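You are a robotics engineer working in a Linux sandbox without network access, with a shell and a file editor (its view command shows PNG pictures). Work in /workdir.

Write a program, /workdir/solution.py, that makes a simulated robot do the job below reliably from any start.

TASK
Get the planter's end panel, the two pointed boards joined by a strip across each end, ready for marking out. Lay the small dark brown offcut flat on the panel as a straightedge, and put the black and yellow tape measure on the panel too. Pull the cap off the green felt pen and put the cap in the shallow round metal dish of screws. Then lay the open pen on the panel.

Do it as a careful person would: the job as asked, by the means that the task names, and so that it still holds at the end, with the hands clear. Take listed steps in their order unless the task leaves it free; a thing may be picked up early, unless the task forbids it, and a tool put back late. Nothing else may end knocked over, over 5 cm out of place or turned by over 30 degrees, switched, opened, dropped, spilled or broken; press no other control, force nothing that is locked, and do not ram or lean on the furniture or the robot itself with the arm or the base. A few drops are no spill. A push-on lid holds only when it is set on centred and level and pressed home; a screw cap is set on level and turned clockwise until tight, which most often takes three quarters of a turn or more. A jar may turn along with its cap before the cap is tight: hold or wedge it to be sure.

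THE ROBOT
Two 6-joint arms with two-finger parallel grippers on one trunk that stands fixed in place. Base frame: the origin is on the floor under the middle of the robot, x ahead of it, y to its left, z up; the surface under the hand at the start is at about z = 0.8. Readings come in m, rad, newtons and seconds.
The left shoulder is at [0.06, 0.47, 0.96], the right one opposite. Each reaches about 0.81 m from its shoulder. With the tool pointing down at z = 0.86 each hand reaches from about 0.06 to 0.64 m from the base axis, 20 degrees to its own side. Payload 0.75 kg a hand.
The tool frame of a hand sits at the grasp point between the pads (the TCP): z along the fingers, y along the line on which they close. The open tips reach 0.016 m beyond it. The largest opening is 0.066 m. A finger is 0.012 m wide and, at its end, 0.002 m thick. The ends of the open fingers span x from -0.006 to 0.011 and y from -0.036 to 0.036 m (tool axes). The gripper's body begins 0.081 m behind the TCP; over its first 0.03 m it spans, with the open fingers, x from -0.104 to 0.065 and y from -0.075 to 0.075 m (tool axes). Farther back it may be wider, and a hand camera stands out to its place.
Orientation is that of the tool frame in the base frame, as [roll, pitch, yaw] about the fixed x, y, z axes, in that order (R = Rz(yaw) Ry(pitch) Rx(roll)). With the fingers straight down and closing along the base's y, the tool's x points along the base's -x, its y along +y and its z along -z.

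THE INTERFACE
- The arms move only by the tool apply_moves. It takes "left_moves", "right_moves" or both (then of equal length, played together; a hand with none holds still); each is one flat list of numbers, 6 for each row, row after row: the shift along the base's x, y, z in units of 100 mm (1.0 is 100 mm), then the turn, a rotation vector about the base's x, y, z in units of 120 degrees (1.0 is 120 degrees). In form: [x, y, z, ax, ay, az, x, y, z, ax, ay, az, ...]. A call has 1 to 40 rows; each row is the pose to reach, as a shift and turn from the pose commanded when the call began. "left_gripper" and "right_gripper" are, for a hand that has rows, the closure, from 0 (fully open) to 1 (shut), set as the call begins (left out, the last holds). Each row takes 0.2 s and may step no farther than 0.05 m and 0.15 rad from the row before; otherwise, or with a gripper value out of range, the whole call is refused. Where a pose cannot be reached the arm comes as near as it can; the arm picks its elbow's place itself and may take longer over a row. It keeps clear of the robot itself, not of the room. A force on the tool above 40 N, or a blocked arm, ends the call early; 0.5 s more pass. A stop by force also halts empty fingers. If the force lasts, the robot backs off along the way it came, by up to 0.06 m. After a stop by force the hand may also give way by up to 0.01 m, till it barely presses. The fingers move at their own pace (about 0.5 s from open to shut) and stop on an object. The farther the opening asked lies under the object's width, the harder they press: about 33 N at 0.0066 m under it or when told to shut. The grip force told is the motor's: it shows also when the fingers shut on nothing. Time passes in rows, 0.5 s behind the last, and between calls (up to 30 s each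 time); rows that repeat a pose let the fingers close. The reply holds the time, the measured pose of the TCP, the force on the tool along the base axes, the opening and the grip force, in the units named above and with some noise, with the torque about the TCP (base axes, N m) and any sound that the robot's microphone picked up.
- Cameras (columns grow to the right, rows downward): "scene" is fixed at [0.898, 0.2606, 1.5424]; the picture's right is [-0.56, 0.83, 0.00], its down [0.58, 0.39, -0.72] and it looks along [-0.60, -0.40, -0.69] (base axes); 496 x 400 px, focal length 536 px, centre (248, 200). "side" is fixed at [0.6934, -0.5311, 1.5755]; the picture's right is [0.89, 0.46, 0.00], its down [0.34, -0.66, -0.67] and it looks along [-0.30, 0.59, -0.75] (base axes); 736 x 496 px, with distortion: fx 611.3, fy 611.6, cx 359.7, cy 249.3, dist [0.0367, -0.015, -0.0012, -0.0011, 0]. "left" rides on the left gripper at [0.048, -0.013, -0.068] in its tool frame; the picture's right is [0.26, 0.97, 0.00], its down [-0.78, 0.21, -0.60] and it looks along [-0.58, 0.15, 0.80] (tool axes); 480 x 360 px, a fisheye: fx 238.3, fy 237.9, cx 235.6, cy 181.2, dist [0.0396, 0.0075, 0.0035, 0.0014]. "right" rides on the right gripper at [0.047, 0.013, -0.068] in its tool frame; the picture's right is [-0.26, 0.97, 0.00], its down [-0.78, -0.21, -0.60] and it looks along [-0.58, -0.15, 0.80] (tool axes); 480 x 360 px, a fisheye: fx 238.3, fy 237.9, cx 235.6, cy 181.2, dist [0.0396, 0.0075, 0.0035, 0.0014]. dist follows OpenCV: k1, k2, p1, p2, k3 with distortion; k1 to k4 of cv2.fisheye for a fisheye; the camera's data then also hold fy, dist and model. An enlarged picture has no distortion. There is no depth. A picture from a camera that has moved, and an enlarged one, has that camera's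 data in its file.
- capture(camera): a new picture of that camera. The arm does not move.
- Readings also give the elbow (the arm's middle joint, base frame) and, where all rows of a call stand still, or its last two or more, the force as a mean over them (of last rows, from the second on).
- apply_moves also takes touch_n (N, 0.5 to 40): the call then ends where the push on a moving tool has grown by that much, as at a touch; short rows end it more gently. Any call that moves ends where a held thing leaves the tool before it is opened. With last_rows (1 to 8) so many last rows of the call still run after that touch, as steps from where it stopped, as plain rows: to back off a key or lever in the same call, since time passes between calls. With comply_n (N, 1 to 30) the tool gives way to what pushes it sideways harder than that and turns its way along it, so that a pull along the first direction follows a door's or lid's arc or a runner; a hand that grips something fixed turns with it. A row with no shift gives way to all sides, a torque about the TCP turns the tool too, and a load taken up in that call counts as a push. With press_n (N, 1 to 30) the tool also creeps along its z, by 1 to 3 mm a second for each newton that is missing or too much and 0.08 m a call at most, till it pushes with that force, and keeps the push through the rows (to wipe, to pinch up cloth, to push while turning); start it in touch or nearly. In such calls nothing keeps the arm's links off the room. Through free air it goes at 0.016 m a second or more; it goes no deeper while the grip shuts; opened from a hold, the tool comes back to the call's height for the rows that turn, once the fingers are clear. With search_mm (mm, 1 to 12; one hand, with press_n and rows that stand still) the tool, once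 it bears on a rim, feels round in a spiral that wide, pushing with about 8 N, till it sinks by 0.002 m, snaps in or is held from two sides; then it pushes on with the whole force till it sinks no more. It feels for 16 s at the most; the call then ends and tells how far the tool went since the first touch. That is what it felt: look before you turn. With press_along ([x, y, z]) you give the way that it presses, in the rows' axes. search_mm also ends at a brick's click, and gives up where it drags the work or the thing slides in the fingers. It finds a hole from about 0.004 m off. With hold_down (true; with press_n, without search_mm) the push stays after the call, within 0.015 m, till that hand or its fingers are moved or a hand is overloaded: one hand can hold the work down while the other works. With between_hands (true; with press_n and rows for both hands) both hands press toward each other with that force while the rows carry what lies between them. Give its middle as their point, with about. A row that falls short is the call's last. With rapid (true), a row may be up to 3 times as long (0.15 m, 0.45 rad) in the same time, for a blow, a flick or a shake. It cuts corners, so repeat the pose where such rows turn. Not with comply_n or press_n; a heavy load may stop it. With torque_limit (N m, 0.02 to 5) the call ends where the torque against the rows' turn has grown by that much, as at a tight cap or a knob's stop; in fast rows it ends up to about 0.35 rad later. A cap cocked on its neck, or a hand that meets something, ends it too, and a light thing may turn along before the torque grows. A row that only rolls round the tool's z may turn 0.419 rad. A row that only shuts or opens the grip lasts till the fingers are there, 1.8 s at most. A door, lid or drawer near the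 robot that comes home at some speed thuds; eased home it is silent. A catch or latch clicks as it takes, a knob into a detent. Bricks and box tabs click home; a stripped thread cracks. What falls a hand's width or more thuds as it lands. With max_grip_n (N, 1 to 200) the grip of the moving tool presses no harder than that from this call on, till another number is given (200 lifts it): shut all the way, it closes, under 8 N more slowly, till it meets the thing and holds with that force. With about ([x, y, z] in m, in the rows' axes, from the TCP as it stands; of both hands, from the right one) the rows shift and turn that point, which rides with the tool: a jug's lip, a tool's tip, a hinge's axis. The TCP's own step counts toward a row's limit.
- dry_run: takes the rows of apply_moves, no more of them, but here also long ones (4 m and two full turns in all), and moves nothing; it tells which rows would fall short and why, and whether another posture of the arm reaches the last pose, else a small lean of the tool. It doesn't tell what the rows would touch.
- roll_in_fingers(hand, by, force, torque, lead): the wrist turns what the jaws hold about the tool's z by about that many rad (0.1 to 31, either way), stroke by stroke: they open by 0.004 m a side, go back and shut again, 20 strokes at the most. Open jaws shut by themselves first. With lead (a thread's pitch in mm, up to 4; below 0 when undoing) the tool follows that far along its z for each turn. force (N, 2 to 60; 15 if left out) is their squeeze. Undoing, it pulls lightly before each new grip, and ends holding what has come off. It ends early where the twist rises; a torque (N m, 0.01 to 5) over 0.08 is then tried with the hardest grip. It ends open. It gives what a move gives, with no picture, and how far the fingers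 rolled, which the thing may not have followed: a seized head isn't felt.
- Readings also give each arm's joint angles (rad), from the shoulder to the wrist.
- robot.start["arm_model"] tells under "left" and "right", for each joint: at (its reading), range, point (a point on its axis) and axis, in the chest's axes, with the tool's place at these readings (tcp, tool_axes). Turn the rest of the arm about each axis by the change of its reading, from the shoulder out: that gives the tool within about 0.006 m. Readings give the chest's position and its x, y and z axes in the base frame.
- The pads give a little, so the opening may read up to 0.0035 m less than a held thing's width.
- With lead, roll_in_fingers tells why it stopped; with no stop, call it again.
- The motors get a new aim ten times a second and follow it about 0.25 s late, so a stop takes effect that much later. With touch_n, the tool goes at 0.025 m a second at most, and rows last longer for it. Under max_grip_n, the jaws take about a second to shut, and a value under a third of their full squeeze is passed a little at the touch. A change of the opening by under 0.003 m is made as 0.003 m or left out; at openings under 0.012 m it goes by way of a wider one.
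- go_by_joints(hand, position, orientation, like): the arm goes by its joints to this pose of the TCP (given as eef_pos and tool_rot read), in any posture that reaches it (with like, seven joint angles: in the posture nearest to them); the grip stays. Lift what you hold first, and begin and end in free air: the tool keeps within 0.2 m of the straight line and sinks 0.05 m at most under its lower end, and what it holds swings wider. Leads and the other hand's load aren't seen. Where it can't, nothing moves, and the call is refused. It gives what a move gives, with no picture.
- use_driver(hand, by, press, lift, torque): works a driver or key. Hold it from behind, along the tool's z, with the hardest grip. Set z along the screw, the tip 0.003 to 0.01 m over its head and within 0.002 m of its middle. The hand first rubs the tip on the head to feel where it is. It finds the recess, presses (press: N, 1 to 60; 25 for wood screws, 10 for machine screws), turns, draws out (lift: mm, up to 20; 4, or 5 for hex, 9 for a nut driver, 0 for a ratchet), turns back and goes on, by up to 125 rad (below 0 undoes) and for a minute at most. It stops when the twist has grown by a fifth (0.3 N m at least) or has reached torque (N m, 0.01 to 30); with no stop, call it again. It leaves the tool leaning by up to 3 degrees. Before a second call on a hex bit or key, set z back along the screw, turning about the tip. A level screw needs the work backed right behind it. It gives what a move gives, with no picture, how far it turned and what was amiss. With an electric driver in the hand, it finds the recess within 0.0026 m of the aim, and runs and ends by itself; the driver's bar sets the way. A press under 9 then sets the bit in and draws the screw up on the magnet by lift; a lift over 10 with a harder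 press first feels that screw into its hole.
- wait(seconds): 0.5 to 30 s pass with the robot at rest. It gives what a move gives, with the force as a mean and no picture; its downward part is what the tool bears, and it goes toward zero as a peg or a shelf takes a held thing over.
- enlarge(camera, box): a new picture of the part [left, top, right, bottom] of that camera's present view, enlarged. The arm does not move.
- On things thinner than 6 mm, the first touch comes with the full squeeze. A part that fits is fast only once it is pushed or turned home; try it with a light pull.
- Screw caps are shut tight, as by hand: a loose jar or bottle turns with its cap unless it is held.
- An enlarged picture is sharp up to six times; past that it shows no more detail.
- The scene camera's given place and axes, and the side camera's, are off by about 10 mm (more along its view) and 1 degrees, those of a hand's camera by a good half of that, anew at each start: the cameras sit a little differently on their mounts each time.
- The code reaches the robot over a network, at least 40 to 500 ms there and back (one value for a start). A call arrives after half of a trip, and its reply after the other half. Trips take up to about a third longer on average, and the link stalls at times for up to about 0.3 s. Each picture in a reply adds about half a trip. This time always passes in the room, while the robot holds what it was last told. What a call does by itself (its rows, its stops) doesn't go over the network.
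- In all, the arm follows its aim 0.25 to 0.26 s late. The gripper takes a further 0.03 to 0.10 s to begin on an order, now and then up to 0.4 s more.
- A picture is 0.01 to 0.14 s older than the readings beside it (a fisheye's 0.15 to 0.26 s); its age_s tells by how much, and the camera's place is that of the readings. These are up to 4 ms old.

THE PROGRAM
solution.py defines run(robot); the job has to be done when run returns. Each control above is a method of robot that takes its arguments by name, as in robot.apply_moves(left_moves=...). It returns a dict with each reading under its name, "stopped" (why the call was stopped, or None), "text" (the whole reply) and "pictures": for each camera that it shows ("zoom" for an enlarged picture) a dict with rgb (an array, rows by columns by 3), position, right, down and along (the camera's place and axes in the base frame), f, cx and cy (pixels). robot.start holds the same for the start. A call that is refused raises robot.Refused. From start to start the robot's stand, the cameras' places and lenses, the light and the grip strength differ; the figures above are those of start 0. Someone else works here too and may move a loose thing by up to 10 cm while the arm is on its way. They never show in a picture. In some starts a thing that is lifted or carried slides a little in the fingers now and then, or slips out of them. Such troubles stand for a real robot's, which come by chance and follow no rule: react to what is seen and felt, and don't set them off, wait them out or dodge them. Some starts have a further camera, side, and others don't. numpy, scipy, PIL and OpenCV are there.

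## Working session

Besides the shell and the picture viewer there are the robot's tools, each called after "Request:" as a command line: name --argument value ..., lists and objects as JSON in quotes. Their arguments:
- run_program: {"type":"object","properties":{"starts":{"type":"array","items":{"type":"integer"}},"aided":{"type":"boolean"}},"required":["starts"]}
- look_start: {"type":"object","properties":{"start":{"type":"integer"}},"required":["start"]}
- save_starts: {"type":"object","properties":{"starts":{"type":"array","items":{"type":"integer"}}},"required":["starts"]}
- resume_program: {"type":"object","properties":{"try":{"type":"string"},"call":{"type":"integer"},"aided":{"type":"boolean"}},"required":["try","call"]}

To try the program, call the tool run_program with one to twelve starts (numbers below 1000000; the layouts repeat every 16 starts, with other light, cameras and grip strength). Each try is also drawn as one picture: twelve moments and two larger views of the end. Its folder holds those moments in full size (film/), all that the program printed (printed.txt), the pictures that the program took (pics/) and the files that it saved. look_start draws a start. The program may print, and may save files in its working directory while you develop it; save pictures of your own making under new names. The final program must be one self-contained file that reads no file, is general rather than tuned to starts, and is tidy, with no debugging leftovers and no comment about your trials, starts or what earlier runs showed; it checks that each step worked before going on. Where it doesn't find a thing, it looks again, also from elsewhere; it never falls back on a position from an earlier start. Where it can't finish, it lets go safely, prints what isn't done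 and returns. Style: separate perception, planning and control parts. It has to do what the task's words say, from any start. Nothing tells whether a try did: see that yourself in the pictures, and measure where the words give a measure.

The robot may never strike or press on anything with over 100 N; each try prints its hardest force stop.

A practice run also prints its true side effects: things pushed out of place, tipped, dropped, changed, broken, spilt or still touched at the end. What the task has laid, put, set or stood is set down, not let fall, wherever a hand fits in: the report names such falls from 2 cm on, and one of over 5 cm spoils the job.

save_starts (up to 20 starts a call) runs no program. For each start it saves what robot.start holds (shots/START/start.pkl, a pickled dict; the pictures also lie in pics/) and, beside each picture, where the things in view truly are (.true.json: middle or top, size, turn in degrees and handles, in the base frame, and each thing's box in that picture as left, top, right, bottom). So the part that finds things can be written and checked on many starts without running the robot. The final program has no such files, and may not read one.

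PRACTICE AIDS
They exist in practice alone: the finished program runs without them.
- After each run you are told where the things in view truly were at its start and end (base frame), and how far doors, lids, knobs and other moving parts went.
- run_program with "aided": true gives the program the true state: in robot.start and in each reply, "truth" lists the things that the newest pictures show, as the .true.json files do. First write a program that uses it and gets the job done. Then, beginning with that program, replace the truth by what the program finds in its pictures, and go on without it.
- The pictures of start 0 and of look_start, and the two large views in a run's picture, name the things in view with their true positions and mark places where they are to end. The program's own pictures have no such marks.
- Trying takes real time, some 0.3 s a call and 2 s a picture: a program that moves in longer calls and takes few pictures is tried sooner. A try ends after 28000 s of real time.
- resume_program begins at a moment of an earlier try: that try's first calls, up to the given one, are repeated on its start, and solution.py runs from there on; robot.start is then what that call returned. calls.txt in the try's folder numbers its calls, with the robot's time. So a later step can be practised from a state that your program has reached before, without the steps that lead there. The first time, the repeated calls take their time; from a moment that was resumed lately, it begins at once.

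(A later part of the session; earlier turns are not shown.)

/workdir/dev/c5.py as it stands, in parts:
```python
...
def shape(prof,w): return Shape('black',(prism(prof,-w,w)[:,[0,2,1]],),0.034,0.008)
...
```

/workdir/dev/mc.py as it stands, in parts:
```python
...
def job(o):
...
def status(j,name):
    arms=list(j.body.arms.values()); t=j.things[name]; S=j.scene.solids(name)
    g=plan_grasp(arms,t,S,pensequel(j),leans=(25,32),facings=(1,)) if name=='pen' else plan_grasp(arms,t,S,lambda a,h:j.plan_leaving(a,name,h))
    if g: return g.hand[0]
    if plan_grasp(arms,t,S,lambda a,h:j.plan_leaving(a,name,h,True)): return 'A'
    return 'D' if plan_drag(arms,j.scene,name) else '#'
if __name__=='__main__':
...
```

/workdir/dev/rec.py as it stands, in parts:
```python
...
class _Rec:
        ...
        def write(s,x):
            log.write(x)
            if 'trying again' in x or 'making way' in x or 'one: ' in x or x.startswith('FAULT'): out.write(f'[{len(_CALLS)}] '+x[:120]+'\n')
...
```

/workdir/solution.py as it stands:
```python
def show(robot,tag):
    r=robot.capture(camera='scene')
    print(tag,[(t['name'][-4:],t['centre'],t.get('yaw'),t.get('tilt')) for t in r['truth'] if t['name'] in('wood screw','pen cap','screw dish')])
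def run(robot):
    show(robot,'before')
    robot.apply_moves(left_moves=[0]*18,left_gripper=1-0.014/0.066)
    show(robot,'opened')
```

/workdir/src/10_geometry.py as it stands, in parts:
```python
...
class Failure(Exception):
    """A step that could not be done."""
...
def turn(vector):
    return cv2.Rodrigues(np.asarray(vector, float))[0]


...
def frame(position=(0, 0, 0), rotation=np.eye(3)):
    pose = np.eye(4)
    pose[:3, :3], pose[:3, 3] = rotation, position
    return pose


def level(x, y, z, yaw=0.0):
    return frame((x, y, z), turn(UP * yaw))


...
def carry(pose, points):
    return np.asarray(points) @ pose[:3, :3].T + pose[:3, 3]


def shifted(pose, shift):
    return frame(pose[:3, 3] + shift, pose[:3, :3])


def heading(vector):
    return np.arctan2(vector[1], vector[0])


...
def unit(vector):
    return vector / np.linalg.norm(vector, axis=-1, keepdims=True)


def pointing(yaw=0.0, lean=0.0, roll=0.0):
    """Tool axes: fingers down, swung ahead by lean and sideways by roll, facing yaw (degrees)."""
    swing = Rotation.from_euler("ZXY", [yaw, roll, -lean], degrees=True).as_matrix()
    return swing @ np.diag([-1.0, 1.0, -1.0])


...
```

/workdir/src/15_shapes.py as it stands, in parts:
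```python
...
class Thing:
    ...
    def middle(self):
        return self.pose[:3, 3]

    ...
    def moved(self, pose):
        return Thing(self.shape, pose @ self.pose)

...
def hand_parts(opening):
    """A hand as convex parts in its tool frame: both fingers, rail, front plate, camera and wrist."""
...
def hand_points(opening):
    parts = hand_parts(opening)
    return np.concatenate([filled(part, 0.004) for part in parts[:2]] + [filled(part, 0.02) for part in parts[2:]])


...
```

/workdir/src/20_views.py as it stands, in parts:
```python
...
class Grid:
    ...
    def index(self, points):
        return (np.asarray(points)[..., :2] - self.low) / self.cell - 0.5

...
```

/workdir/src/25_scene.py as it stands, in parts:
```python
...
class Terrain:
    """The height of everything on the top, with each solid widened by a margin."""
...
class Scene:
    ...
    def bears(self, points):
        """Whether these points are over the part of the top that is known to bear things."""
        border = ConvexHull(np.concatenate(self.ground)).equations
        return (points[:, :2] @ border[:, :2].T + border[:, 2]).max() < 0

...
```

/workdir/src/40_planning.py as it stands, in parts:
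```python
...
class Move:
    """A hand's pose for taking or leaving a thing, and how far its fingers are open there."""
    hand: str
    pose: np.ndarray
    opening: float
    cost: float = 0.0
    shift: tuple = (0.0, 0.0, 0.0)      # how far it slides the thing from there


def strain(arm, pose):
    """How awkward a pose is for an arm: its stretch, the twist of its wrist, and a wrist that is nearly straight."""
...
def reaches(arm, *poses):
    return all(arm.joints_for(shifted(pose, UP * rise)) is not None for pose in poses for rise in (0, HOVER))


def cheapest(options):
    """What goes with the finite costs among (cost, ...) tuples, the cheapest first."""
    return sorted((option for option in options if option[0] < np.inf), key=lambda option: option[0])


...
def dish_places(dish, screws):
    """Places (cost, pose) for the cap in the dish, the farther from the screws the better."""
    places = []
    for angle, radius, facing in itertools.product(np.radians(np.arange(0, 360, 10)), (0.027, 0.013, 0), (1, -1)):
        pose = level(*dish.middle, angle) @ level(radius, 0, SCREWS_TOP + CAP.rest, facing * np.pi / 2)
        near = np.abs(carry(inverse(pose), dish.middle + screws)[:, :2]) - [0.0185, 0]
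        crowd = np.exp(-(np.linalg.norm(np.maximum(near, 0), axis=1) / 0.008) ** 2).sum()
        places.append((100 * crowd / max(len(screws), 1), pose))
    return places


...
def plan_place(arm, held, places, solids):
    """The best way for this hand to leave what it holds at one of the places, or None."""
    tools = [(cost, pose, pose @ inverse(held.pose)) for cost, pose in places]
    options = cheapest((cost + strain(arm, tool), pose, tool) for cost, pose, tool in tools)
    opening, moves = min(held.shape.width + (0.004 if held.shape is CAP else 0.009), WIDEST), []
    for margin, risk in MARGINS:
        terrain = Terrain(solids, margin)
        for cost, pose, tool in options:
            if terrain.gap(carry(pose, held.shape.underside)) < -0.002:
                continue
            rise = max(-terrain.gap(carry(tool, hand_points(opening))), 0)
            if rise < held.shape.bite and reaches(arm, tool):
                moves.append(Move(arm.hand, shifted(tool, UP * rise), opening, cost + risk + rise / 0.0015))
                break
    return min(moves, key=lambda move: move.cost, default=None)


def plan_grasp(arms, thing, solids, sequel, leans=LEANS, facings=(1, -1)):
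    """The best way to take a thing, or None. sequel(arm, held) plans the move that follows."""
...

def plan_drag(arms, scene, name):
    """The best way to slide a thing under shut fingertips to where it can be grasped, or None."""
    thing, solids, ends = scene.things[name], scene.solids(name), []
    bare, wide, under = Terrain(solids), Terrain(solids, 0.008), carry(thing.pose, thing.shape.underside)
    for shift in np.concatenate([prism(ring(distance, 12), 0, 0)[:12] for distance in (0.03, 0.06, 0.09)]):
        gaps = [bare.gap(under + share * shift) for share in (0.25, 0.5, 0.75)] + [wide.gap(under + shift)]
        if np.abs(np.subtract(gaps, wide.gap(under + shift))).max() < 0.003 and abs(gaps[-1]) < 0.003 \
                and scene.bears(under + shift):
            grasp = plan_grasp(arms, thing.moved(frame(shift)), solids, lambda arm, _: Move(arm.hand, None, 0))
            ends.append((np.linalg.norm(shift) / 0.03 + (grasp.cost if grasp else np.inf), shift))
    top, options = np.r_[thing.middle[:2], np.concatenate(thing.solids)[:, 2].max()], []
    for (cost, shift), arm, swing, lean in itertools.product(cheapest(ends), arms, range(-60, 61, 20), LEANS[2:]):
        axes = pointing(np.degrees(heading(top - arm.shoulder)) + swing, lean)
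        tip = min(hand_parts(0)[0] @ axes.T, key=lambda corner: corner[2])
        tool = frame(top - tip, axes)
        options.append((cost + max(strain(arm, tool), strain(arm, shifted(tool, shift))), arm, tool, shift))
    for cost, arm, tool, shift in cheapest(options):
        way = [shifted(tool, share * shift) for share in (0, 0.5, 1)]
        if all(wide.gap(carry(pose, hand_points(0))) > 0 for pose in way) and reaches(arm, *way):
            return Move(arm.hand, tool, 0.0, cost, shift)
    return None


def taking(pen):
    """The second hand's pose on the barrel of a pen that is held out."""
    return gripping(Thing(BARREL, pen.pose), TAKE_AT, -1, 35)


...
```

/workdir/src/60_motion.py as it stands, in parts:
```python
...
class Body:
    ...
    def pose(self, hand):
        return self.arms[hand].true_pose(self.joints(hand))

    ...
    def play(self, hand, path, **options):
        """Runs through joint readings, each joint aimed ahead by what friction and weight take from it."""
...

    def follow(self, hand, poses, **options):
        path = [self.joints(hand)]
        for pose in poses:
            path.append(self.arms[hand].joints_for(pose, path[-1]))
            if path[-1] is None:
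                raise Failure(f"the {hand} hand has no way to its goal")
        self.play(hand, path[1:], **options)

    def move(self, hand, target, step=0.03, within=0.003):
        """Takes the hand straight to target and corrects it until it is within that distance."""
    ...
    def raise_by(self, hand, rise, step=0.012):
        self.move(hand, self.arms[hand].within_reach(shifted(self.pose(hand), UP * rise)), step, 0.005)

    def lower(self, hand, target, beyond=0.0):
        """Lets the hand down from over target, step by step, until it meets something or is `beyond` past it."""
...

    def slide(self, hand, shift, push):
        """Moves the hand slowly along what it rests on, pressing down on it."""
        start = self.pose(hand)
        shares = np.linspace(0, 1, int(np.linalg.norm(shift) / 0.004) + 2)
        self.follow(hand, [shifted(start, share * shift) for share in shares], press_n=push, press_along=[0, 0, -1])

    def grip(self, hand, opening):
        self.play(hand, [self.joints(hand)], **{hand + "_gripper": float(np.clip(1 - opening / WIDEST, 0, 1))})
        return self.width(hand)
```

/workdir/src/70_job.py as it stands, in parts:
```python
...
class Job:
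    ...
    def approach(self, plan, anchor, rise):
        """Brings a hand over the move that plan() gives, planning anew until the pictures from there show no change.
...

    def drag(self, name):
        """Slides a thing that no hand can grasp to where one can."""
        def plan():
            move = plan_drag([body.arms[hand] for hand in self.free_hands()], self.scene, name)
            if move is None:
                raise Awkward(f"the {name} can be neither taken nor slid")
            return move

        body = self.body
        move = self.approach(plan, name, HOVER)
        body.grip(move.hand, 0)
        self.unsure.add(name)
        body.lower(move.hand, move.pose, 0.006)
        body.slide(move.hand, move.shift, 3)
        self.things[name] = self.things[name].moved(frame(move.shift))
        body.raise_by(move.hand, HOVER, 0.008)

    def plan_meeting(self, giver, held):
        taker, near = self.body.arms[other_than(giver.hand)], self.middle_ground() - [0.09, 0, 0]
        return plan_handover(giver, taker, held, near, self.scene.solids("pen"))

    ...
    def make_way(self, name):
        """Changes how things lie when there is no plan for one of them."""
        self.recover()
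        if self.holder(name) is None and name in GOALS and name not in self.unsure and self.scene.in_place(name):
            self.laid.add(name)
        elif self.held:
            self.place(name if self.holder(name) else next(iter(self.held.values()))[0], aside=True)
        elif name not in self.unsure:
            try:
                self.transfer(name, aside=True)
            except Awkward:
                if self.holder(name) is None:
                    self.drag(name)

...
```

```bash
cd /workdir; cat > dev/sub.py <<'E'
def sub(p,*pairs):
    p='/workdir/src/'+[f for f in __import__('os').listdir('/workdir/src') if f.startswith(p)][0]
    s=open(p).read()
    for a,b in pairs:
        if isinstance(a,tuple):
            i=s.index(a[0]); j=s.index(a[1],i); s=s[:i]+b+s[j:]
        else:
            assert s.count(a)==1,(p,a,s.count(a))
            s=s.replace(a,b)
    open(p,'w').write(s)
E
cd dev; python - <<'E'
from sub import sub
sub('40',('cost + risk + rise / 0.0015','cost + risk'),('(0.027, 0.013, 0)','(0.0265, 0.013, 0)'),
('''level(radius, 0, SCREWS_TOP + CAP.rest, facing''','''level(radius, 0, DISH_HEIGHT + CAP.bite + 0.002, facing'''),
('''"""Places (cost, pose) for the cap in the dish, the farther from the screws the better."""''','''"""Places (cost, pose) for the cap that keep the fingers over the rim, the farther from the screws the better."""'''),
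('# how far it slides the thing from there','# how far it goes on from there when it pushes'),
(('def plan_drag(','def taking('),'''def plan_push(arms, scene, name):
    """The best way to slide a thing with shut fingertips to where it can be grasped, or None."""
    thing, solids, ends = scene.things[name], scene.solids(name), []
    bare, wide, under = Terrain(solids), Terrain(solids, 0.008), carry(thing.pose, thing.shape.underside)
    for quarter, distance in itertools.product(range(4), (0.035, 0.055, 0.08)):
        shift = distance * turn(UP * (heading(thing.pose[:3, 0]) + quarter * np.pi / 2))[:, 0]
        gaps = [bare.gap(under + share * shift) for share in (0.25, 0.5, 0.75)] + [wide.gap(under + shift)]
        if np.abs(gaps).max() < 0.003 and scene.bears(under + shift):
            grasp = plan_grasp(arms, thing.moved(frame(shift)), solids, lambda arm, _: Move(arm.hand, None, 0))
            ends.append((distance / 0.05 + (grasp.cost if grasp else 20), shift))
    options, foot = [], np.r_[thing.middle[:2], under[:, 2].min() + min(0.008, thing.shape.rest)]
    for (cost, shift), arm, swing, lean, aside in itertools.product(ends, arms, range(-60, 61, 20), LEANS,
                                                                    (0, -0.015, 0.015)):
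        way, axes = unit(shift), pointing(np.degrees(heading(foot - arm.shoulder)) + swing, lean)
        tip = min(hand_parts(0)[0] @ axes.T, key=lambda corner: corner[2])
        tool = frame(foot + way * ((under - foot) @ way).min() + aside * np.cross(UP, way) - tip, axes)
        options.append((cost + strain(arm, tool) + (lean / 30) ** 2 + 200 * abs(aside), arm, tool, shift))
    others, itself = Terrain(solids, 0.004), Terrain(thing.solids, 0.005)
    for cost, arm, tool, shift in cheapest(options):
        backs = (shifted(tool, -back * unit(shift)) for back in np.arange(0.004, 0.06, 0.003))
        tool = next((pose for pose in backs if itself.gap(carry(pose, hand_points(0))) > 0), tool)
        way = [shifted(tool, share * shift) for share in (0, 0.5, 1)]
        if all(others.gap(carry(pose, hand_points(0))) > 0 for pose in way) and reaches(arm, *way):
            return Move(arm.hand, tool, 0.0, cost, shift + 0.006 * unit(shift))
    return None


'''))
sub('60',('def follow(self, hand, poses, **options):','def follow(self, hand, poses):'),('self.play(hand, path[1:], **options)','self.play(hand, path[1:])'),(('    def slide(','    def grip('),''))
sub('70',('def drag(self, name):','def push(self, name):'),('plan_drag(','plan_push('),('self.drag(name)','self.push(name)'),
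(('''        body.lower(move.hand, move.pose, 0.006)
        body.slide''','''    def plan_meeting'''),'''        if body.lower(move.hand, move.pose) > 0.004:
            raise Failure(f"the {move.hand} hand did not get behind the {name}")
        body.move(move.hand, shifted(move.pose, move.shift), 0.004, 0.006)
        self.things[name] = self.things[name].moved(frame(move.shift))
        body.raise_by(move.hand, HOVER, 0.008)

'''),('move = self.approach(plan, name, HOVER)\n        body.grip(move.hand, 0)','move = self.approach(plan, name, HOVER + 0.01)\n        body.grip(move.hand, 0)'))
E
sed -i "s/plan_drag/plan_push/" mc.py; cat > mc3.py <<'E'
from mc import *
for o in ((0,0),(.05,.05)):
  for d in ((.055,.019),(.088,.012),(.097,0),(.08,-.02),(.075,.05),(.06,.075),(.075,.03)):
    j=job(o); t=j.things['offcut']=j.things['offcut'].moved(frame((*d,0))); t0=time.time()
    m=plan_push(list(j.body.arms.values()),j.scene,'offcut')
    print(o,d,m and (m.hand,(m.pose[:3,3]-t.middle)*1000,round(np.degrees(heading(-m.pose[:3,0]))),round(np.degrees(np.arccos(-m.pose[2,2]))),m.shift*1000,round(m.cost,1)),'%.1fs'%(time.time()-t0))
E
python mc3.py | sed 's/array//g'
```

```text
(0, 0) (0.055, 0.019) ('left', ([47.3, -0.1, 14.5]), -15, 35, ([-61.,   0.,   0.]), np.float64(3.6)) 0.3s
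(0, 0) (0.088, 0.012) ('left', ([ -0.9, -75.4,  14.4]), -34, 40, ([ 0., 41.,  0.]), np.float64(23.2)) 0.3s
(0, 0) (0.097, 0) None 0.2s
(0, 0) (0.08, -0.02) ('left', ([48.9, 14.9, 14.4]), 3, 40, ([-86.,   0.,   0.]), np.float64(9.9)) 0.3s
(0, 0) (0.075, 0.05) ('left', ([  0.3, -73.2,  14.5]), -32, 35, ([ 0., 86.,  0.]), np.float64(5.7)) 0.3s
(0, 0) (0.06, 0.075) ('left', ([  1.6, -70.9,  14.4]), -31, 30, ([ 0., 41.,  0.]), np.float64(3.2)) 0.2s
(0, 0) (0.075, 0.03) ('left', ([ 2.7, 65.2, 14.1]), -33, 25, ([ -0., -41.,   0.]), np.float64(21.5)) 0.4s
(0.05, 0.05) (0.055, 0.019) ('left', ([50.3, -0.2, 14.5]), -29, 35, ([-86.,   0.,   0.]), np.float64(4.3)) 0.3s
(0.05, 0.05) (0.088, 0.012) ('left', ([ -1. , -75.5,  14.4]), -28, 40, ([ 0., 41.,  0.]), np.float64(23.7)) 0.3s
(0.05, 0.05) (0.097, 0) None 0.2s
(0.05, 0.05) (0.08, -0.02) None 0.3s
(0.05, 0.05) (0.075, 0.05) ('left', ([ -1. , -75.5,  14.4]), -26, 40, ([ 0., 86.,  0.]), np.float64(8.0)) 0.3s
(0.05, 0.05) (0.06, 0.075) ('left', ([  1.7, -70.7,  14.4]), -24, 30, ([ 0., 41.,  0.]), np.float64(5.1)) 0.2s
(0.05, 0.05) (0.075, 0.03) ('left', ([ 1.6, 66.2, 14.4]), -27, 30, ([ -0., -41.,   0.]), np.float64(21.9)) 0.4s
```

```bash
cd /workdir && ls -la . src dev && cat build.sh && wc -l src/* && cat src/10_geometry* src/15_shapes* src/20_views*
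```

```text
.:
total 44
drwxr-xr-x  8 agent agent 4096 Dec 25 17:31 .
drwxr-xr-x 22 root  root  4096 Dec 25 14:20 ..
-rwxr-xr-x  1 agent agent  281 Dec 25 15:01 build.sh
drwxr-xr-x  2 agent agent 4096 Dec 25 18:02 dev
drwxr-xr-x  2 agent agent 4096 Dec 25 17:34 pics
drwxr-xr-x 45 agent agent 4096 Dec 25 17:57 runs
drwxr-xr-x 18 agent agent 4096 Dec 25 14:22 shots
-rw-r--r--  1 agent agent  706 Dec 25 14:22 show_truth.py
-rw-r--r--  1 agent agent  337 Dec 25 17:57 solution.py
drwxr-xr-x  2 agent agent 4096 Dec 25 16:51 src
drwxr-xr-x  3 agent agent 4096 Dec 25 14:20 start0

dev:
total 13960
drwxr-xr-x 2 agent agent     4096 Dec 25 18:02 .
drwxr-xr-x 8 agent agent     4096 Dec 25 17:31 ..
-rw-r--r-- 1 agent agent     1775 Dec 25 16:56 aided.py
-rw-r--r-- 1 agent agent      841 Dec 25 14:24 base.py
-rw-r--r-- 1 agent agent      692 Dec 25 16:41 c1.py
-rw-r--r-- 1 agent agent     2001 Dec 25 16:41 c2.py
-rw-r--r-- 1 agent agent      823 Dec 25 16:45 c3.py
-rw-r--r-- 1 agent agent      708 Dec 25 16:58 c4.py
-rw-r--r-- 1 agent agent     2119 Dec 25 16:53 c5.py
-rw-r--r-- 1 agent agent      670 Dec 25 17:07 c6.py
-rw-r--r-- 1 agent agent     2251 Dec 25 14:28 cam.py
-rw-r--r-- 1 agent agent     1399 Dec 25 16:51 e1.py
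-rw-r--r-- 1 agent agent     1337 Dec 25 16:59 e2.py
-rw-r--r-- 1 agent agent      979 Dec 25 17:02 e3.py
-rw-r--r-- 1 agent agent      569 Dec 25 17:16 f1.py
-rw-r--r-- 1 agent agent     1308 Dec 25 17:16 f2.py
-rw-r--r-- 1 agent agent      604 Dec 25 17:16 f3.py
-rw-r--r-- 1 agent agent     1479 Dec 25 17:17 f4.py
-rw-r--r-- 1 agent agent 12456165 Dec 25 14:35 fingerviews.pkl
-rw-r--r-- 1 agent agent      691 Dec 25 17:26 g1.py
-rw-r--r-- 1 agent agent      474 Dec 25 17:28 g2.py
-rw-r--r-- 1 agent agent      841 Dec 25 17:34 g3.py
-rw-r--r-- 1 agent agent      525 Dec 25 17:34 g4.py
-rw-r--r-- 1 agent agent      713 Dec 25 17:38 g5.py
-rw-r--r-- 1 agent agent     2357 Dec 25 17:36 g6.py
-rw-r--r-- 1 agent agent      691 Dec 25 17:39 g7.py
-rw-r--r-- 1 agent agent     5769 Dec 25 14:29 gmap.py
-rw-r--r-- 1 agent agent      668 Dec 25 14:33 kin.py
-rw-r--r-- 1 agent agent     1857 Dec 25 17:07 lib.py
-rw-r--r-- 1 agent agent  1590000 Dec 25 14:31 map0.pkl
-rw-r--r-- 1 agent agent     2596 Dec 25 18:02 mc.py
-rw-r--r-- 1 agent agent      231 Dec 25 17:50 mc2.py
-rw-r--r-- 1 agent agent      486 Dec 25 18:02 mc3.py
-rw-r--r-- 1 agent agent      735 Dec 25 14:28 mont.py
-rw-r--r-- 1 agent agent     1679 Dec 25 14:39 probe1.py
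-rw-r--r-- 1 agent agent     4193 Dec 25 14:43 probe2.py
-rw-r--r-- 1 agent agent     1132 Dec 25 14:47 probe3.py
-rw-r--r-- 1 agent agent     4256 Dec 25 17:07 rec.py
-rw-r--r-- 1 agent agent      374 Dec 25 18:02 sub.py
-rw-r--r-- 1 agent agent      351 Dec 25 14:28 t1.py
-rw-r--r-- 1 agent agent     1590 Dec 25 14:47 t10.py
-rw-r--r-- 1 agent agent     1255 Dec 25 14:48 t11.py
-rw-r--r-- 1 agent agent     1288 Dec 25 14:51 t12.py
-rw-r--r-- 1 agent agent      481 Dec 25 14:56 t13.py
-rw-r--r-- 1 agent agent     1776 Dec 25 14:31 t2.py
-rw-r--r-- 1 agent agent     1734 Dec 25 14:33 t3.py
-rw-r--r-- 1 agent agent     2233 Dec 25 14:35 t4.py
-rw-r--r-- 1 agent agent      911 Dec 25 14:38 t5.py
-rw-r--r-- 1 agent agent      790 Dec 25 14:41 t6.py
-rw-r--r-- 1 agent agent      934 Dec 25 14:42 t7.py
-rw-r--r-- 1 agent agent      530 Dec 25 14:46 t8.py
-rw-r--r-- 1 agent agent     1462 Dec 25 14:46 t9.py
-rw-r--r-- 1 agent agent     4422 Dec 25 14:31 true_0.pkl
-rw-r--r-- 1 agent agent     4422 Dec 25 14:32 true_1.pkl
-rw-r--r-- 1 agent agent     4422 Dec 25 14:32 true_5.pkl

src:
total 104
drwxr-xr-x 2 agent agent  4096 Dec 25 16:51 .
drwxr-xr-x 8 agent agent  4096 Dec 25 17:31 ..
-rw-r--r-- 1 agent agent  6830 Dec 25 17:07 10_geometry.py
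-rw-r--r-- 1 agent agent  6926 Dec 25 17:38 15_shapes.py
-rw-r--r-- 1 agent agent 12794 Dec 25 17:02 20_views.py
-rw-r--r-- 1 agent agent  3392 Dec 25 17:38 25_scene.py
-rw-r--r-- 1 agent agent 16194 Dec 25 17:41 30_finding.py
-rw-r--r-- 1 agent agent 12128 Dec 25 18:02 40_planning.py
-rw-r--r-- 1 agent agent  6071 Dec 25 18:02 60_motion.py
-rw-r--r-- 1 agent agent 21582 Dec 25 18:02 70_job.py
#!/bin/bash
cd /workdir
case $1 in
 aided) cat src/[0-9]*.py dev/aided.py dev/rec.py > solution.py;;
 dev) cat src/[0-9]*.py dev/rec.py > solution.py;;
 final) cat src/[0-9]*.py > solution.py;;
esac
python -c "import ast;ast.parse(open('solution.py').read())" && wc -l solution.py
  178 src/10_geometry.py
  153 src/15_shapes.py
  266 src/20_views.py
   71 src/25_scene.py
  297 src/30_finding.py
  217 src/40_planning.py
  124 src/60_motion.py
  471 src/70_job.py
 1777 total
import copy
import itertools
import math
from contextlib import suppress
from dataclasses import dataclass, replace
from functools import cached_property, lru_cache

import cv2
import numpy as np
from scipy import ndimage
from scipy.spatial import ConvexHull, KDTree
from scipy.spatial.transform import Rotation

HANDS = ("left", "right")
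SIDE = {"left": 1.0, "right": -1.0}
TOP = 0.8                                   # height of the work top
WORK = np.array([[0.18, -0.55], [0.86, 0.55]])   # corners of the part of the top that is searched
UP = np.array([0.0, 0.0, 1.0])


class Failure(Exception):
    """A step that could not be done."""


class Awkward(Failure):
    """A step for which there is no plan as things lie."""


# ======================================================================================
# Geometry
# ======================================================================================

def turn(vector):
    return cv2.Rodrigues(np.asarray(vector, float))[0]


def turn_of(matrix):
    return Rotation.from_matrix(matrix[:3, :3]).as_rotvec()


def angle_between(first, second):
    return np.linalg.norm(turn_of(second[:3, :3] @ first[:3, :3].T))


def frame(position=(0, 0, 0), rotation=np.eye(3)):
    pose = np.eye(4)
    pose[:3, :3], pose[:3, 3] = rotation, position
    return pose


def level(x, y, z, yaw=0.0):
    return frame((x, y, z), turn(UP * yaw))


def inverse(pose):
    return frame(-pose[:3, :3].T @ pose[:3, 3], pose[:3, :3].T)


def carry(pose, points):
    return np.asarray(points) @ pose[:3, :3].T + pose[:3, 3]


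def shifted(pose, shift):
    return frame(pose[:3, 3] + shift, pose[:3, :3])


def heading(vector):
    return np.arctan2(vector[1], vector[0])


def wrapped(angle):
    return (angle + np.pi) % (2 * np.pi) - np.pi


def unit(vector):
    return vector / np.linalg.norm(vector, axis=-1, keepdims=True)


def pointing(yaw=0.0, lean=0.0, roll=0.0):
    """Tool axes: fingers down, swung ahead by lean and sideways by roll, facing yaw (degrees)."""
    swing = Rotation.from_euler("ZXY", [yaw, roll, -lean], degrees=True).as_matrix()
    return swing @ np.diag([-1.0, 1.0, -1.0])


def corners(x, y, z):
    return np.array(list(itertools.product(x, y, z)), float)


class Arm:
    """Kinematics of one arm. `error` says how the real arm differs from its readings:
    joint zeros, shift and turn of its base, shift and turn of its camera."""

    SPREAD = np.repeat([0.02, 0.07, 0.008, 0.004, 0.006, 0.008], 3)
    JOINTS = [0, 1, 3, 4, 5, 6]

    def __init__(self, start, hand):
        model = start["arm_model"][hand]
        chest = frame(start["chest position"], np.array(start["chest axes"]).T)
        self.hand = hand
        self.home = np.array(model["at"])[self.JOINTS]
        self.limits = np.array(model["range"])[self.JOINTS]
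        self.points = carry(chest, np.array(model["point"])[self.JOINTS])
        self.axes = unit(np.array(model["axis"])[self.JOINTS] @ chest[:3, :3].T)
        self.tool = chest @ frame(model["tcp"], Rotation.from_matrix(np.array(model["tool_axes"]).T).as_matrix())
        self.shoulder = self.points[1]
        self.wrist = carry(inverse(self.tool), self.points[4])
        self.span = np.linalg.norm(np.diff(self.points[[1, 2, 4]], axis=0), axis=1).sum()
        self.camera = inverse(self.read_pose(start)) @ camera_pose(start["pictures"][hand])
        self.error = np.zeros(len(self.SPREAD))

    def read_pose(self, reply):
        axes = Rotation.from_euler("xyz", reply[self.hand + "_tool_rot"]).as_matrix()
        return frame(reply[self.hand + "_eef_pos"], axes)

    def chain(self, joints):
        """The tool's pose as it is read at these joint angles, and each joint's point and axis."""
        pose, points, axes = np.eye(4), [], []
        for point, axis, angle in zip(self.points, self.axes, joints - self.home):
            points.append(carry(pose, point))
            axes.append(pose[:3, :3] @ axis)
            rotation = turn(axis * angle)
            pose = pose @ frame(point - rotation @ point, rotation)
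        return pose @ self.tool, np.array(points), np.array(axes)

    def solve(self, target, joints):
        """Joint angles near the given ones at which the tool is read at target, or None."""
        for _ in range(40):
            pose, points, axes = self.chain(joints)
            miss = np.r_[target[:3, 3] - pose[:3, 3], turn_of(target[:3, :3] @ pose[:3, :3].T)]
            if np.abs(miss).max() < 2e-5:
                return joints
            jacobian = np.c_[np.cross(axes, pose[:3, 3] - points), axes].T
            step = np.linalg.solve(jacobian.T @ jacobian + 1e-6 * np.eye(6), jacobian.T @ miss)
            joints = joints + step * min(1.0, 0.4 / np.abs(step).max())
        return None

    def base(self, error):
        rotation = turn(error[9:12])
        return frame(self.shoulder - rotation @ self.shoulder + error[6:9], rotation)

    def true_pose(self, joints, error=None):
        error = self.error if error is None else error
        return self.base(error) @ self.chain(joints + error[:6])[0]

    def true_camera(self, joints, error):
        mount = frame(self.camera[:3, 3] + error[12:15], turn(error[15:18]) @ self.camera[:3, :3])
        return self.true_pose(joints, error) @ mount

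    def friction(self, joints):
        """For each joint, how far its aim must lead it to move it, and how far it sags under its aim."""
        pose, points, axes = self.chain(joints)
        lever = np.cross(carry(pose, [0, 0, -0.12]) - points[1], -UP) @ axes[1]
        return (np.radians([0.12, 0.28 + 1.2 * abs(lever), 0.4, 0.08, 0.15, 0.12]),
                np.radians([0, -4.2 * lever, 0, 0, 0, 0]))

    def within_reach(self, pose):
        wrist = carry(pose, self.wrist) - self.shoulder
        return shifted(pose, -unit(wrist) * max(np.linalg.norm(wrist) - (self.span - 0.01), 0))

    def joints_for(self, target, near=None):
        """Joint readings that bring the real tool to target, or None if it is out of reach."""
        wrist = carry(target, self.wrist) - self.shoulder
        if np.linalg.norm(wrist) > self.span - 0.008:
            return None
        seed = near
        if near is None:
            twist = wrapped(heading(-target[:3, 0]) - heading(wrist))
            seed = np.array([heading(wrist) * self.axes[0, 2], 0.4, 1.3, 0.0, 1.2, twist * SIDE[self.hand]])
        joints = self.solve(inverse(self.base(self.error)) @ target, seed + self.error[:6])
        if joints is None:
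            return None
        if near is None and joints[4] < 0:
            joints = joints * [1, 1, 1, 1, -1, 1] + [0, 0, 0, np.pi, 0, np.pi]
        joints = wrapped(joints - self.error[:6])
        inside = (joints > self.limits[:, 0] + 0.08) & (joints < self.limits[:, 1] - 0.08)
        return joints if inside.all() else None


# ======================================================================================
# Shapes of the things and of the hands
# ======================================================================================

def prism(outline, low, high):
    return np.array([(x, y, z) for z in (low, high) for x, y in outline], float)


def ring(radius, count=24):
    angles = 2 * np.pi * np.arange(count) / count
    return radius * np.c_[np.cos(angles), np.sin(angles)]


def rod(*sections):
    """A round part along x, from its sections (x, radius)."""
    return np.array([(x, y, z) for x, radius in sections for y, z in ring(radius, 12)])


def filled(part, spacing):
    """Points along all lines between the corners of a convex part."""
    return np.concatenate([np.linspace(a, b, int(np.linalg.norm(b - a) / spacing) + 2)
                           for a, b in itertools.combinations(part, 2)])


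@dataclass(frozen=True, eq=False)
class Shape:
    """A kind of thing as convex parts, with x along its length and z up."""
    colour: str
    parts: tuple
    width: float = 0.0          # between the fingers
    bite: float = 0.0           # how far below its middle the fingertips go
    spot: float = 0.0           # where along its length it is held
    ends_differ: bool = False

    @property
    def sharp(self):
        """Whether it is known by its edges rather than by the border of its colour."""
        return self.colour not in ("black", "green")

    @property
    def large(self):
        return np.abs(self.points).max() > 0.1

    @cached_property
    def points(self):
        return np.concatenate(self.parts)

    @cached_property
    def faces(self):
        return [ConvexHull(part).equations for part in self.parts]

    @cached_property
    def rest(self):
        """Height of its origin over what it lies on."""
        return -self.points[:, 2].min()

    @cached_property
    def underside(self):
        low, high = self.points.min(axis=0), self.points.max(axis=0)
        return corners(*[np.linspace(low[k], high[k], int((high[k] - low[k]) / 0.008) + 2) for k in (0, 1)], low[2:])


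@dataclass(frozen=True, eq=False)
class Thing:
    shape: Shape
    pose: np.ndarray
    clarity: float = 0.0        # how well the pictures bore it out when it was found

    @property
    def middle(self):
        return self.pose[:3, 3]

    @property
    def solids(self):
        return [carry(self.pose, part) for part in self.shape.parts]

    def moved(self, pose):
        return Thing(self.shape, pose @ self.pose)

    def hides(self, points, eye):
        """Which points lie in or behind one of its parts, seen from eye."""
        points, eye = carry(inverse(self.pose), points), carry(inverse(self.pose), eye)
        hidden = np.zeros(len(points), bool)
        for faces in self.shape.faces:
            rate = (eye - points) @ faces[:, :3].T + 1e-12
            crossing = -(points @ faces[:, :3].T + faces[:, 3] + 0.0005) / rate
            hidden |= np.where(rate < 0, crossing, 0).max(axis=1).clip(0) < np.where(rate > 0, crossing, 1).min(axis=1)
        return hidden


def distance_between(first, second):
    """How far the corners of two things of one kind are apart."""
    return KDTree(np.concatenate(first.solids)).query(np.concatenate(second.solids))[0].max()


BOARD = 0.019                                        # height of the panel's boards
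BAY = np.array([[-0.142, -0.090], [0.062, 0.089]])   # the boards between the two strips, in the panel's axes
DISH_RADIUS, DISH_HEIGHT, DISH_FLOOR, DISH_FLOOR_RADIUS = 0.045, 0.015, 0.004, 0.036
< truncated lines 379-394 >
...8, ends_differ=True),      # standing, and on either side
         *(Shape("black", (TAPE_CASE * [1, side, 1],), 0.054, 0.011, ends_differ=True) for side in (1, -1)))
CAP = Shape("green", (rod((-0.0185, 0.0045), (-0.016, 0.0052), (0.0185, 0.0052)),), 0.010, 0.007, -0.003)
BARREL = Shape("green", (rod((-0.060, 0.001), (-0.041, 0.0043), (0.065, 0.0043)),), 0.008, 0.006, 0.0, True)
PEN = Shape("green", (CAP.points + [CAP_AT, 0, 0], rod((JOINT_AT, 0.0043), (0.071, 0.0043))),
            CAP.width, CAP.bite, CAP_AT + CAP.spot, True)

SHAPES = {"panel": (PANEL,), "dish": (DISH,), "screw box": (CARTON,), "offcut": (OFFCUT,), "tape": TAPES,
          "pen": (PEN, BARREL), "cap": (CAP,), "open pen": (BARREL,)}
BASES = ("panel", "dish")                            # what things are put on
UNHANDLED = (*BASES, "screw box")

WIDEST = 0.066


def hand_parts(opening):
    """A hand as convex parts in its tool frame: both fingers, rail, front plate, camera and wrist."""
    finger = np.r_[corners((-0.002, 0.010), (0, 0.002), (0.0137,)), corners((-0.028, 0.028), (0, 0.033), (-0.06,))]
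    finger += [0, max(opening, 0) / 2, 0]
    return [finger, finger * [1, -1, 1], corners((-0.036, 0.034), (-0.077, 0.077), (-0.108, -0.06)),
            np.r_[corners((-0.095, -0.03), (-0.025, 0.025), (-0.087,)),
                  corners((-0.112,), (-0.025, 0.025), (-0.118,)), corners((-0.06, -0.03), (-0.025, 0.025), (-0.155,))],
            corners((0.03, 0.065), (-0.026, 0.026), (-0.1, -0.072)),
            corners((-0.035, 0.035), (-0.035, 0.035), (-0.2, -0.108))]


@lru_cache(maxsize=None)
def hand_points(opening):
    parts = hand_parts(opening)
    return np.concatenate([filled(part, 0.004) for part in parts[:2]] + [filled(part, 0.02) for part in parts[2:]])


def robot_parts(arm, joints, opening):
    """An arm and its hand as convex parts in the base frame; the fingers come first."""
    block = corners(*[(-0.055, 0.055)] * 3)
    links = arm.chain(joints + arm.error[:6])[1][[0, 1, 2, 4]]
    return ([carry(arm.true_pose(joints), part) for part in hand_parts(opening)]
            + [np.r_[a + block, b + block] for a, b in zip(links, links[1:])])


# ======================================================================================
# Perception: pictures and calibration
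# ======================================================================================

def camera_pose(picture):
    axes = np.array([picture["right"], picture["down"], picture["along"]], float).T
    return frame(picture["position"], Rotation.from_matrix(axes).as_matrix())


def blur(image, sigma):
    return cv2.GaussianBlur(image.astype(np.float32), (0, 0), sigma)


def grown(mask, radius):
    disc = cv2.getStructuringElement(cv2.MORPH_ELLIPSE, (2 * radius + 1,) * 2)
    return cv2.dilate(mask.astype(np.uint8), disc) > 0


def sample(image, pixels, outside=0.0):
    """Values of an image at pixel places of any shape."""
    flat = pixels.reshape(-1, 2).astype(np.float32)
    count = len(flat)
    flat = np.pad(flat, ((0, -count % 512), (0, 0))).reshape(-1, 512, 2)
    values = cv2.remap(image, flat, None, cv2.INTER_LINEAR, borderValue=(outside,) * 4)
    return values.reshape(-1, *image.shape[2:])[:count].reshape(*pixels.shape[:-1], *image.shape[2:])


class Grid:
    """Square cells over a part of the top; rows run along x, columns along y."""

    def __init__(self, low, high, cell):
        self.low, self.cell = np.array(low[:2], float), cell
        self.shape = tuple(np.round((np.array(high[:2]) - self.low) / cell).astype(int))

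    def place(self, index, z):
        xy = self.low + (np.asarray(index) + 0.5) * self.cell
        return np.concatenate([xy, np.broadcast_to(z, xy.shape[:-1])[..., None]], axis=-1)

    def index(self, points):
        return (np.asarray(points)[..., :2] - self.low) / self.cell - 0.5

    def points(self, z):
        return self.place(np.moveaxis(np.indices(self.shape), 0, -1), z)


class View:
    """One picture with its lens and the best known pose of its camera."""

    def __init__(self, camera, picture, joints=None):
        self.camera, self.joints = camera, joints
        self.rgb = np.ascontiguousarray(picture["rgb"], np.uint8)
        self.told = self.pose = camera_pose(picture)
        self.focal = np.array([picture["f"], picture.get("fy", picture["f"])], float)
        self.centre = np.array([picture["cx"], picture["cy"]], float) - 0.5
        self.fisheye = picture.get("model") == "fisheye"
        self.distortion = np.array(picture.get("dist", np.zeros(5)), float)
        self.white = np.zeros(3)            # the bare top's tones in this camera
        self.robot, self.loads = {}, []     # the robot's parts, and what it held, when the picture was taken

    @property
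    def eye(self):
        return self.pose[:3, 3]

    def project(self, points):
        x, y, z = np.moveaxis((np.asarray(points) - self.eye) @ self.pose[:3, :3], -1, 0)
        k = self.distortion
        if self.fisheye:
            radius = np.hypot(x, y) + 1e-12
            angle = np.arctan2(radius, z)
            s = angle * angle
            scale = angle * (1 + s * (k[0] + s * (k[1] + s * (k[2] + s * k[3])))) / radius
            x, y = x * scale, y * scale
        else:
            x, y = x / np.maximum(z, 1e-3), y / np.maximum(z, 1e-3)
            s = np.minimum(x * x + y * y, 1.5)
            scale = 1 + s * (k[0] + s * (k[1] + s * k[4]))
            x, y = (x * scale + 2 * k[2] * x * y + k[3] * (s + 2 * x * x),
                    y * scale + 2 * k[3] * x * y + k[2] * (s + 2 * y * y))
        return np.stack([x, y], axis=-1) * self.focal + self.centre

    def shows(self, pixels, margin=2):
        size = np.array(self.rgb.shape[1::-1]) - 1
        return ((pixels > margin) & (pixels < size - margin)).all(axis=-1)

    def grain(self, points):
        """Size of a pixel at these points, in metres across the line of sight."""
        return np.linalg.norm(points - self.eye, axis=-1) / self.focal[0]

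    def tones(self):
        """Lightness, warmth and greenness of each pixel, against those of the bare top."""
        mix = np.array([[1 / 3, 1 / 3, 1 / 3], [1, 0, -1], [-0.5, 1, -0.5]])
        return (np.log(blur(self.rgb, 0.7) + 8) @ mix.T - self.white).astype(np.float32)

    @cached_property
    def clear(self):
        """The pixels that the robot and its loads leave free."""
        covered = np.zeros(self.rgb.shape[:2], np.uint8)
        solids = [part for hand, parts in self.robot.items() for part in (parts[:2] if hand == self.camera else parts)]
        for solid in solids + self.loads:
            points = filled(solid, 0.03) if len(solid) < 20 else solid
            points = points[(points - self.eye) @ self.pose[:3, 2] > 0.005]
            points = (points[:, None] + corners(*[(-0.002, 0.002)] * 3)).reshape(-1, 3)
            if len(points):
                cv2.fillConvexPoly(covered, cv2.convexHull(self.project(points).clip(-9999, 9999).astype(np.int32)), 1)
        return np.pad(~grown(covered, 3)[3:-3, 3:-3], 3).astype(np.float32)

    def unloaded(self):
        """The same view, for looking at what the hands hold."""
        view = copy.copy(self)
        view.loads = []
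        vars(view).pop("clear", None)
        return view

    def sees(self, points):
        return (sample(self.clear, self.project(points)) > 0.5) & ((points - self.eye) @ self.pose[:3, 2] > 0.01)


def onto_top(pose, rays):
    rays = rays @ pose[:3, :3].T
    return pose[:2, 3] + rays[:, :2] * ((TOP - pose[2, 3]) / rays[:, 2:])


class Rig:
    """Calibrates arms and cameras together by making the top's texture agree in all pictures."""

    GRID = Grid(WORK[0], WORK[1], 0.0016)
    PATCH = 11
    FIXED_SPREAD = np.repeat([0.01, 0.01], 3)

    def __init__(self, start):
        self.arms = {hand: Arm(start, hand) for hand in HANDS}
        self.fixed = {name: np.zeros(6) for name in ("scene", "side") if name in start["pictures"]}
        self.white = {camera: np.zeros(3) for camera in (*self.arms, *self.fixed)}
        self.views, self.ties = [], {}

    def view(self, camera, picture, joints=None):
        if camera in self.arms:
            arm = self.arms[camera]
            joints = arm.solve(camera_pose(picture) @ inverse(arm.camera), joints)
        view = View(camera, picture, joints)
        view.pose, view.white = self.pose_of(view, self.errors()), self.white[camera]
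        return view

    def errors(self):
        return {**{hand: arm.error for hand, arm in self.arms.items()}, **self.fixed}

    def pose_of(self, view, errors):
        error = errors[view.camera]
        if view.camera in self.arms:
            return self.arms[view.camera].true_camera(view.joints, error)
        return frame(view.told[:3, 3] + error[:3], turn(error[3:]) @ view.told[:3, :3])

    def texture(self, view):
        """The bare top's fine pattern as this view shows it from above, and where it shows it."""
        points = self.GRID.points(TOP)
        pixels = view.project(points)
        grain = view.grain(points)
        slant = np.linalg.norm(points - view.eye, axis=-1) / (view.eye[2] - TOP)
        image = np.log(view.rgb + np.float32(8))
        image = np.where((grain < 0.0008)[..., None], sample(blur(image, 1.2), pixels), sample(image, pixels))
        grey = image.mean(axis=-1)
        bare = view.shows(pixels) & (grain * slant < 0.005) & (grey > np.log(60))
        if not bare.any():
            return np.zeros_like(grey), bare
        tint = np.diff(image, axis=-1)
        tint = np.abs(tint - np.median(tint[bare], axis=0))
        bare &= (tint[..., 0] < 0.07) & (tint[..., 1] < 0.12) & (grey > np.median(grey[bare]) - 0.75)
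        bare = ~grown(~grown(bare, 1), 3)

        def mean(values, sigma):
            return blur(values * bare, sigma) / (blur(bare, sigma) + 1e-4)

        pattern = mean(grey, 1.0) - mean(grey, 4.5)
        return bare * pattern / np.sqrt(mean(pattern ** 2, 8.0) + 0.008 ** 2), bare

    def match(self, first, second, reach):
        """Places on the top that look alike in two textures, at most `reach` metres apart."""
        (pattern, bare), (other, other_bare) = first, second
        half, span = self.PATCH, int(reach / self.GRID.cell) + 1
        size = 2 * half + 1
        cover = cv2.blur(bare.astype(np.float32), (size, size), borderType=cv2.BORDER_CONSTANT)
        usable = (cover > 0.75) & (cv2.blur(other_bare.astype(np.float32), (size + span,) * 2) > 0.5)
        cells = np.argwhere(usable[half:-half:8, half:-half:8]) * 8 + half
        other = np.pad(other, span)
        pairs = []
        for i, j in cells[::len(cells) // 150 + 1]:
            window = other[i - half:i + half + 2 * span + 1, j - half:j + half + 2 * span + 1]
            score = cv2.matchTemplate(window, pattern[i - half:i + half + 1, j - half:j + half + 1], cv2.TM_CCORR)
            a, b = np.unravel_index(score.argmax(), score.shape)
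            if score[a, b] > 0.35 * size ** 2 and 0 < min(a, b) and max(a, b) < 2 * span:
                before, after = score[[a - 1, a], [b, b - 1]], score[[a + 1, a], [b, b + 1]]
                fine = 0.5 * (before - after) / (before + after - 2 * score[a, b] - 1e-6)
                pairs.append([(i, j), (i + a - span + fine[0], j + b - span + fine[1])])
        if len(pairs) < 12:
            return None
        pairs = self.GRID.place(np.array(pairs, float), TOP)
        _, agree = cv2.findHomography(pairs[:, 0, :2], pairs[:, 1, :2], cv2.RANSAC, 0.0015, maxIters=3000)
        pairs = pairs[agree[:, 0] > 0] if agree is not None else pairs[:0]
        return pairs[::len(pairs) // 60 + 1] if len(pairs) >= 12 else None

    def tie(self, pairs, reach):
        """Finds common places for these pairs of views and keeps them as rays of both cameras."""
        textures = {view: self.texture(view) for view in {view for pair in pairs for view in pair}}
        found = 0
        for pair in pairs:
            places = self.match(textures[pair[0]], textures[pair[1]], reach)
            self.ties.pop(pair, None)
            if places is not None:
                self.ties[pair] = [carry(inverse(view.pose), places[:, k]) for k, view in enumerate(pair)]
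                found += 1
        return found

    def adjust(self):
        """Least squares over all ties; returns their median miss in metres."""
        known = self.errors()
        cuts = np.cumsum([len(error) for error in known.values()])[:-1]
        spread = np.concatenate([Arm.SPREAD if name in self.arms else self.FIXED_SPREAD for name in known])

        def misses(scaled):
            errors = dict(zip(known, np.split(scaled * spread, cuts)))
            poses = {view: self.pose_of(view, errors) for view in self.views}
            return np.concatenate([onto_top(poses[a], rays[0]) - onto_top(poses[b], rays[1])
                                   for (a, b), rays in self.ties.items()])

        scaled = np.concatenate(list(known.values())) / spread
        for _ in range(8):
            miss = misses(scaled)
            length = np.linalg.norm(miss, axis=1)
            weight = 1 / np.sqrt(0.0015 ** 2 + 3 * length ** 2)[:, None]
            slopes = np.array([((misses(scaled + nudge) - miss) * weight).ravel() / 1e-3
                               for nudge in 1e-3 * np.eye(len(scaled))])
            step = np.linalg.solve(slopes @ slopes.T + np.eye(len(scaled)), slopes @ (miss * weight).ravel() + scaled)
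            scaled -= step
            if np.abs(step).max() < 0.02:
                break
        for error, value in zip(known.values(), np.split(scaled * spread, cuts)):
            error[:] = value
        for view in self.views:
            view.pose = self.pose_of(view, known)
        return np.median(np.linalg.norm(misses(scaled), axis=1))

    def add(self, view, reach):
        """Takes a view into the calibration; tells whether it could be tied to an earlier one."""
        fixed = [other for other in self.views if other.camera in self.fixed]
        moving = [other for other in self.views if other.camera in self.arms]
        moving.sort(key=lambda other: np.linalg.norm(other.eye - view.eye))
        self.views.append(view)
        tied = self.tie([(view, other) for other in fixed + moving[:2]], reach)
        if tied:
            self.adjust()
        return tied > 0

    def polish(self):
        """Matches all views again from their corrected poses."""
        self.tie([(b, a) for a, b in itertools.combinations(self.views, 2)], 0.006)
        return self.adjust() if self.ties else np.inf

    def balance(self):
        """Notes how the bare top looks in each camera."""
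        for camera, white in self.white.items():
            tones = [sample(view.tones(), view.project(self.GRID.points(TOP)[self.texture(view)[1]]))
                     for view in self.views if view.camera == camera and self.texture(view)[1].any()]
            if tones:
                white += np.median(np.concatenate(tones), axis=0)
```

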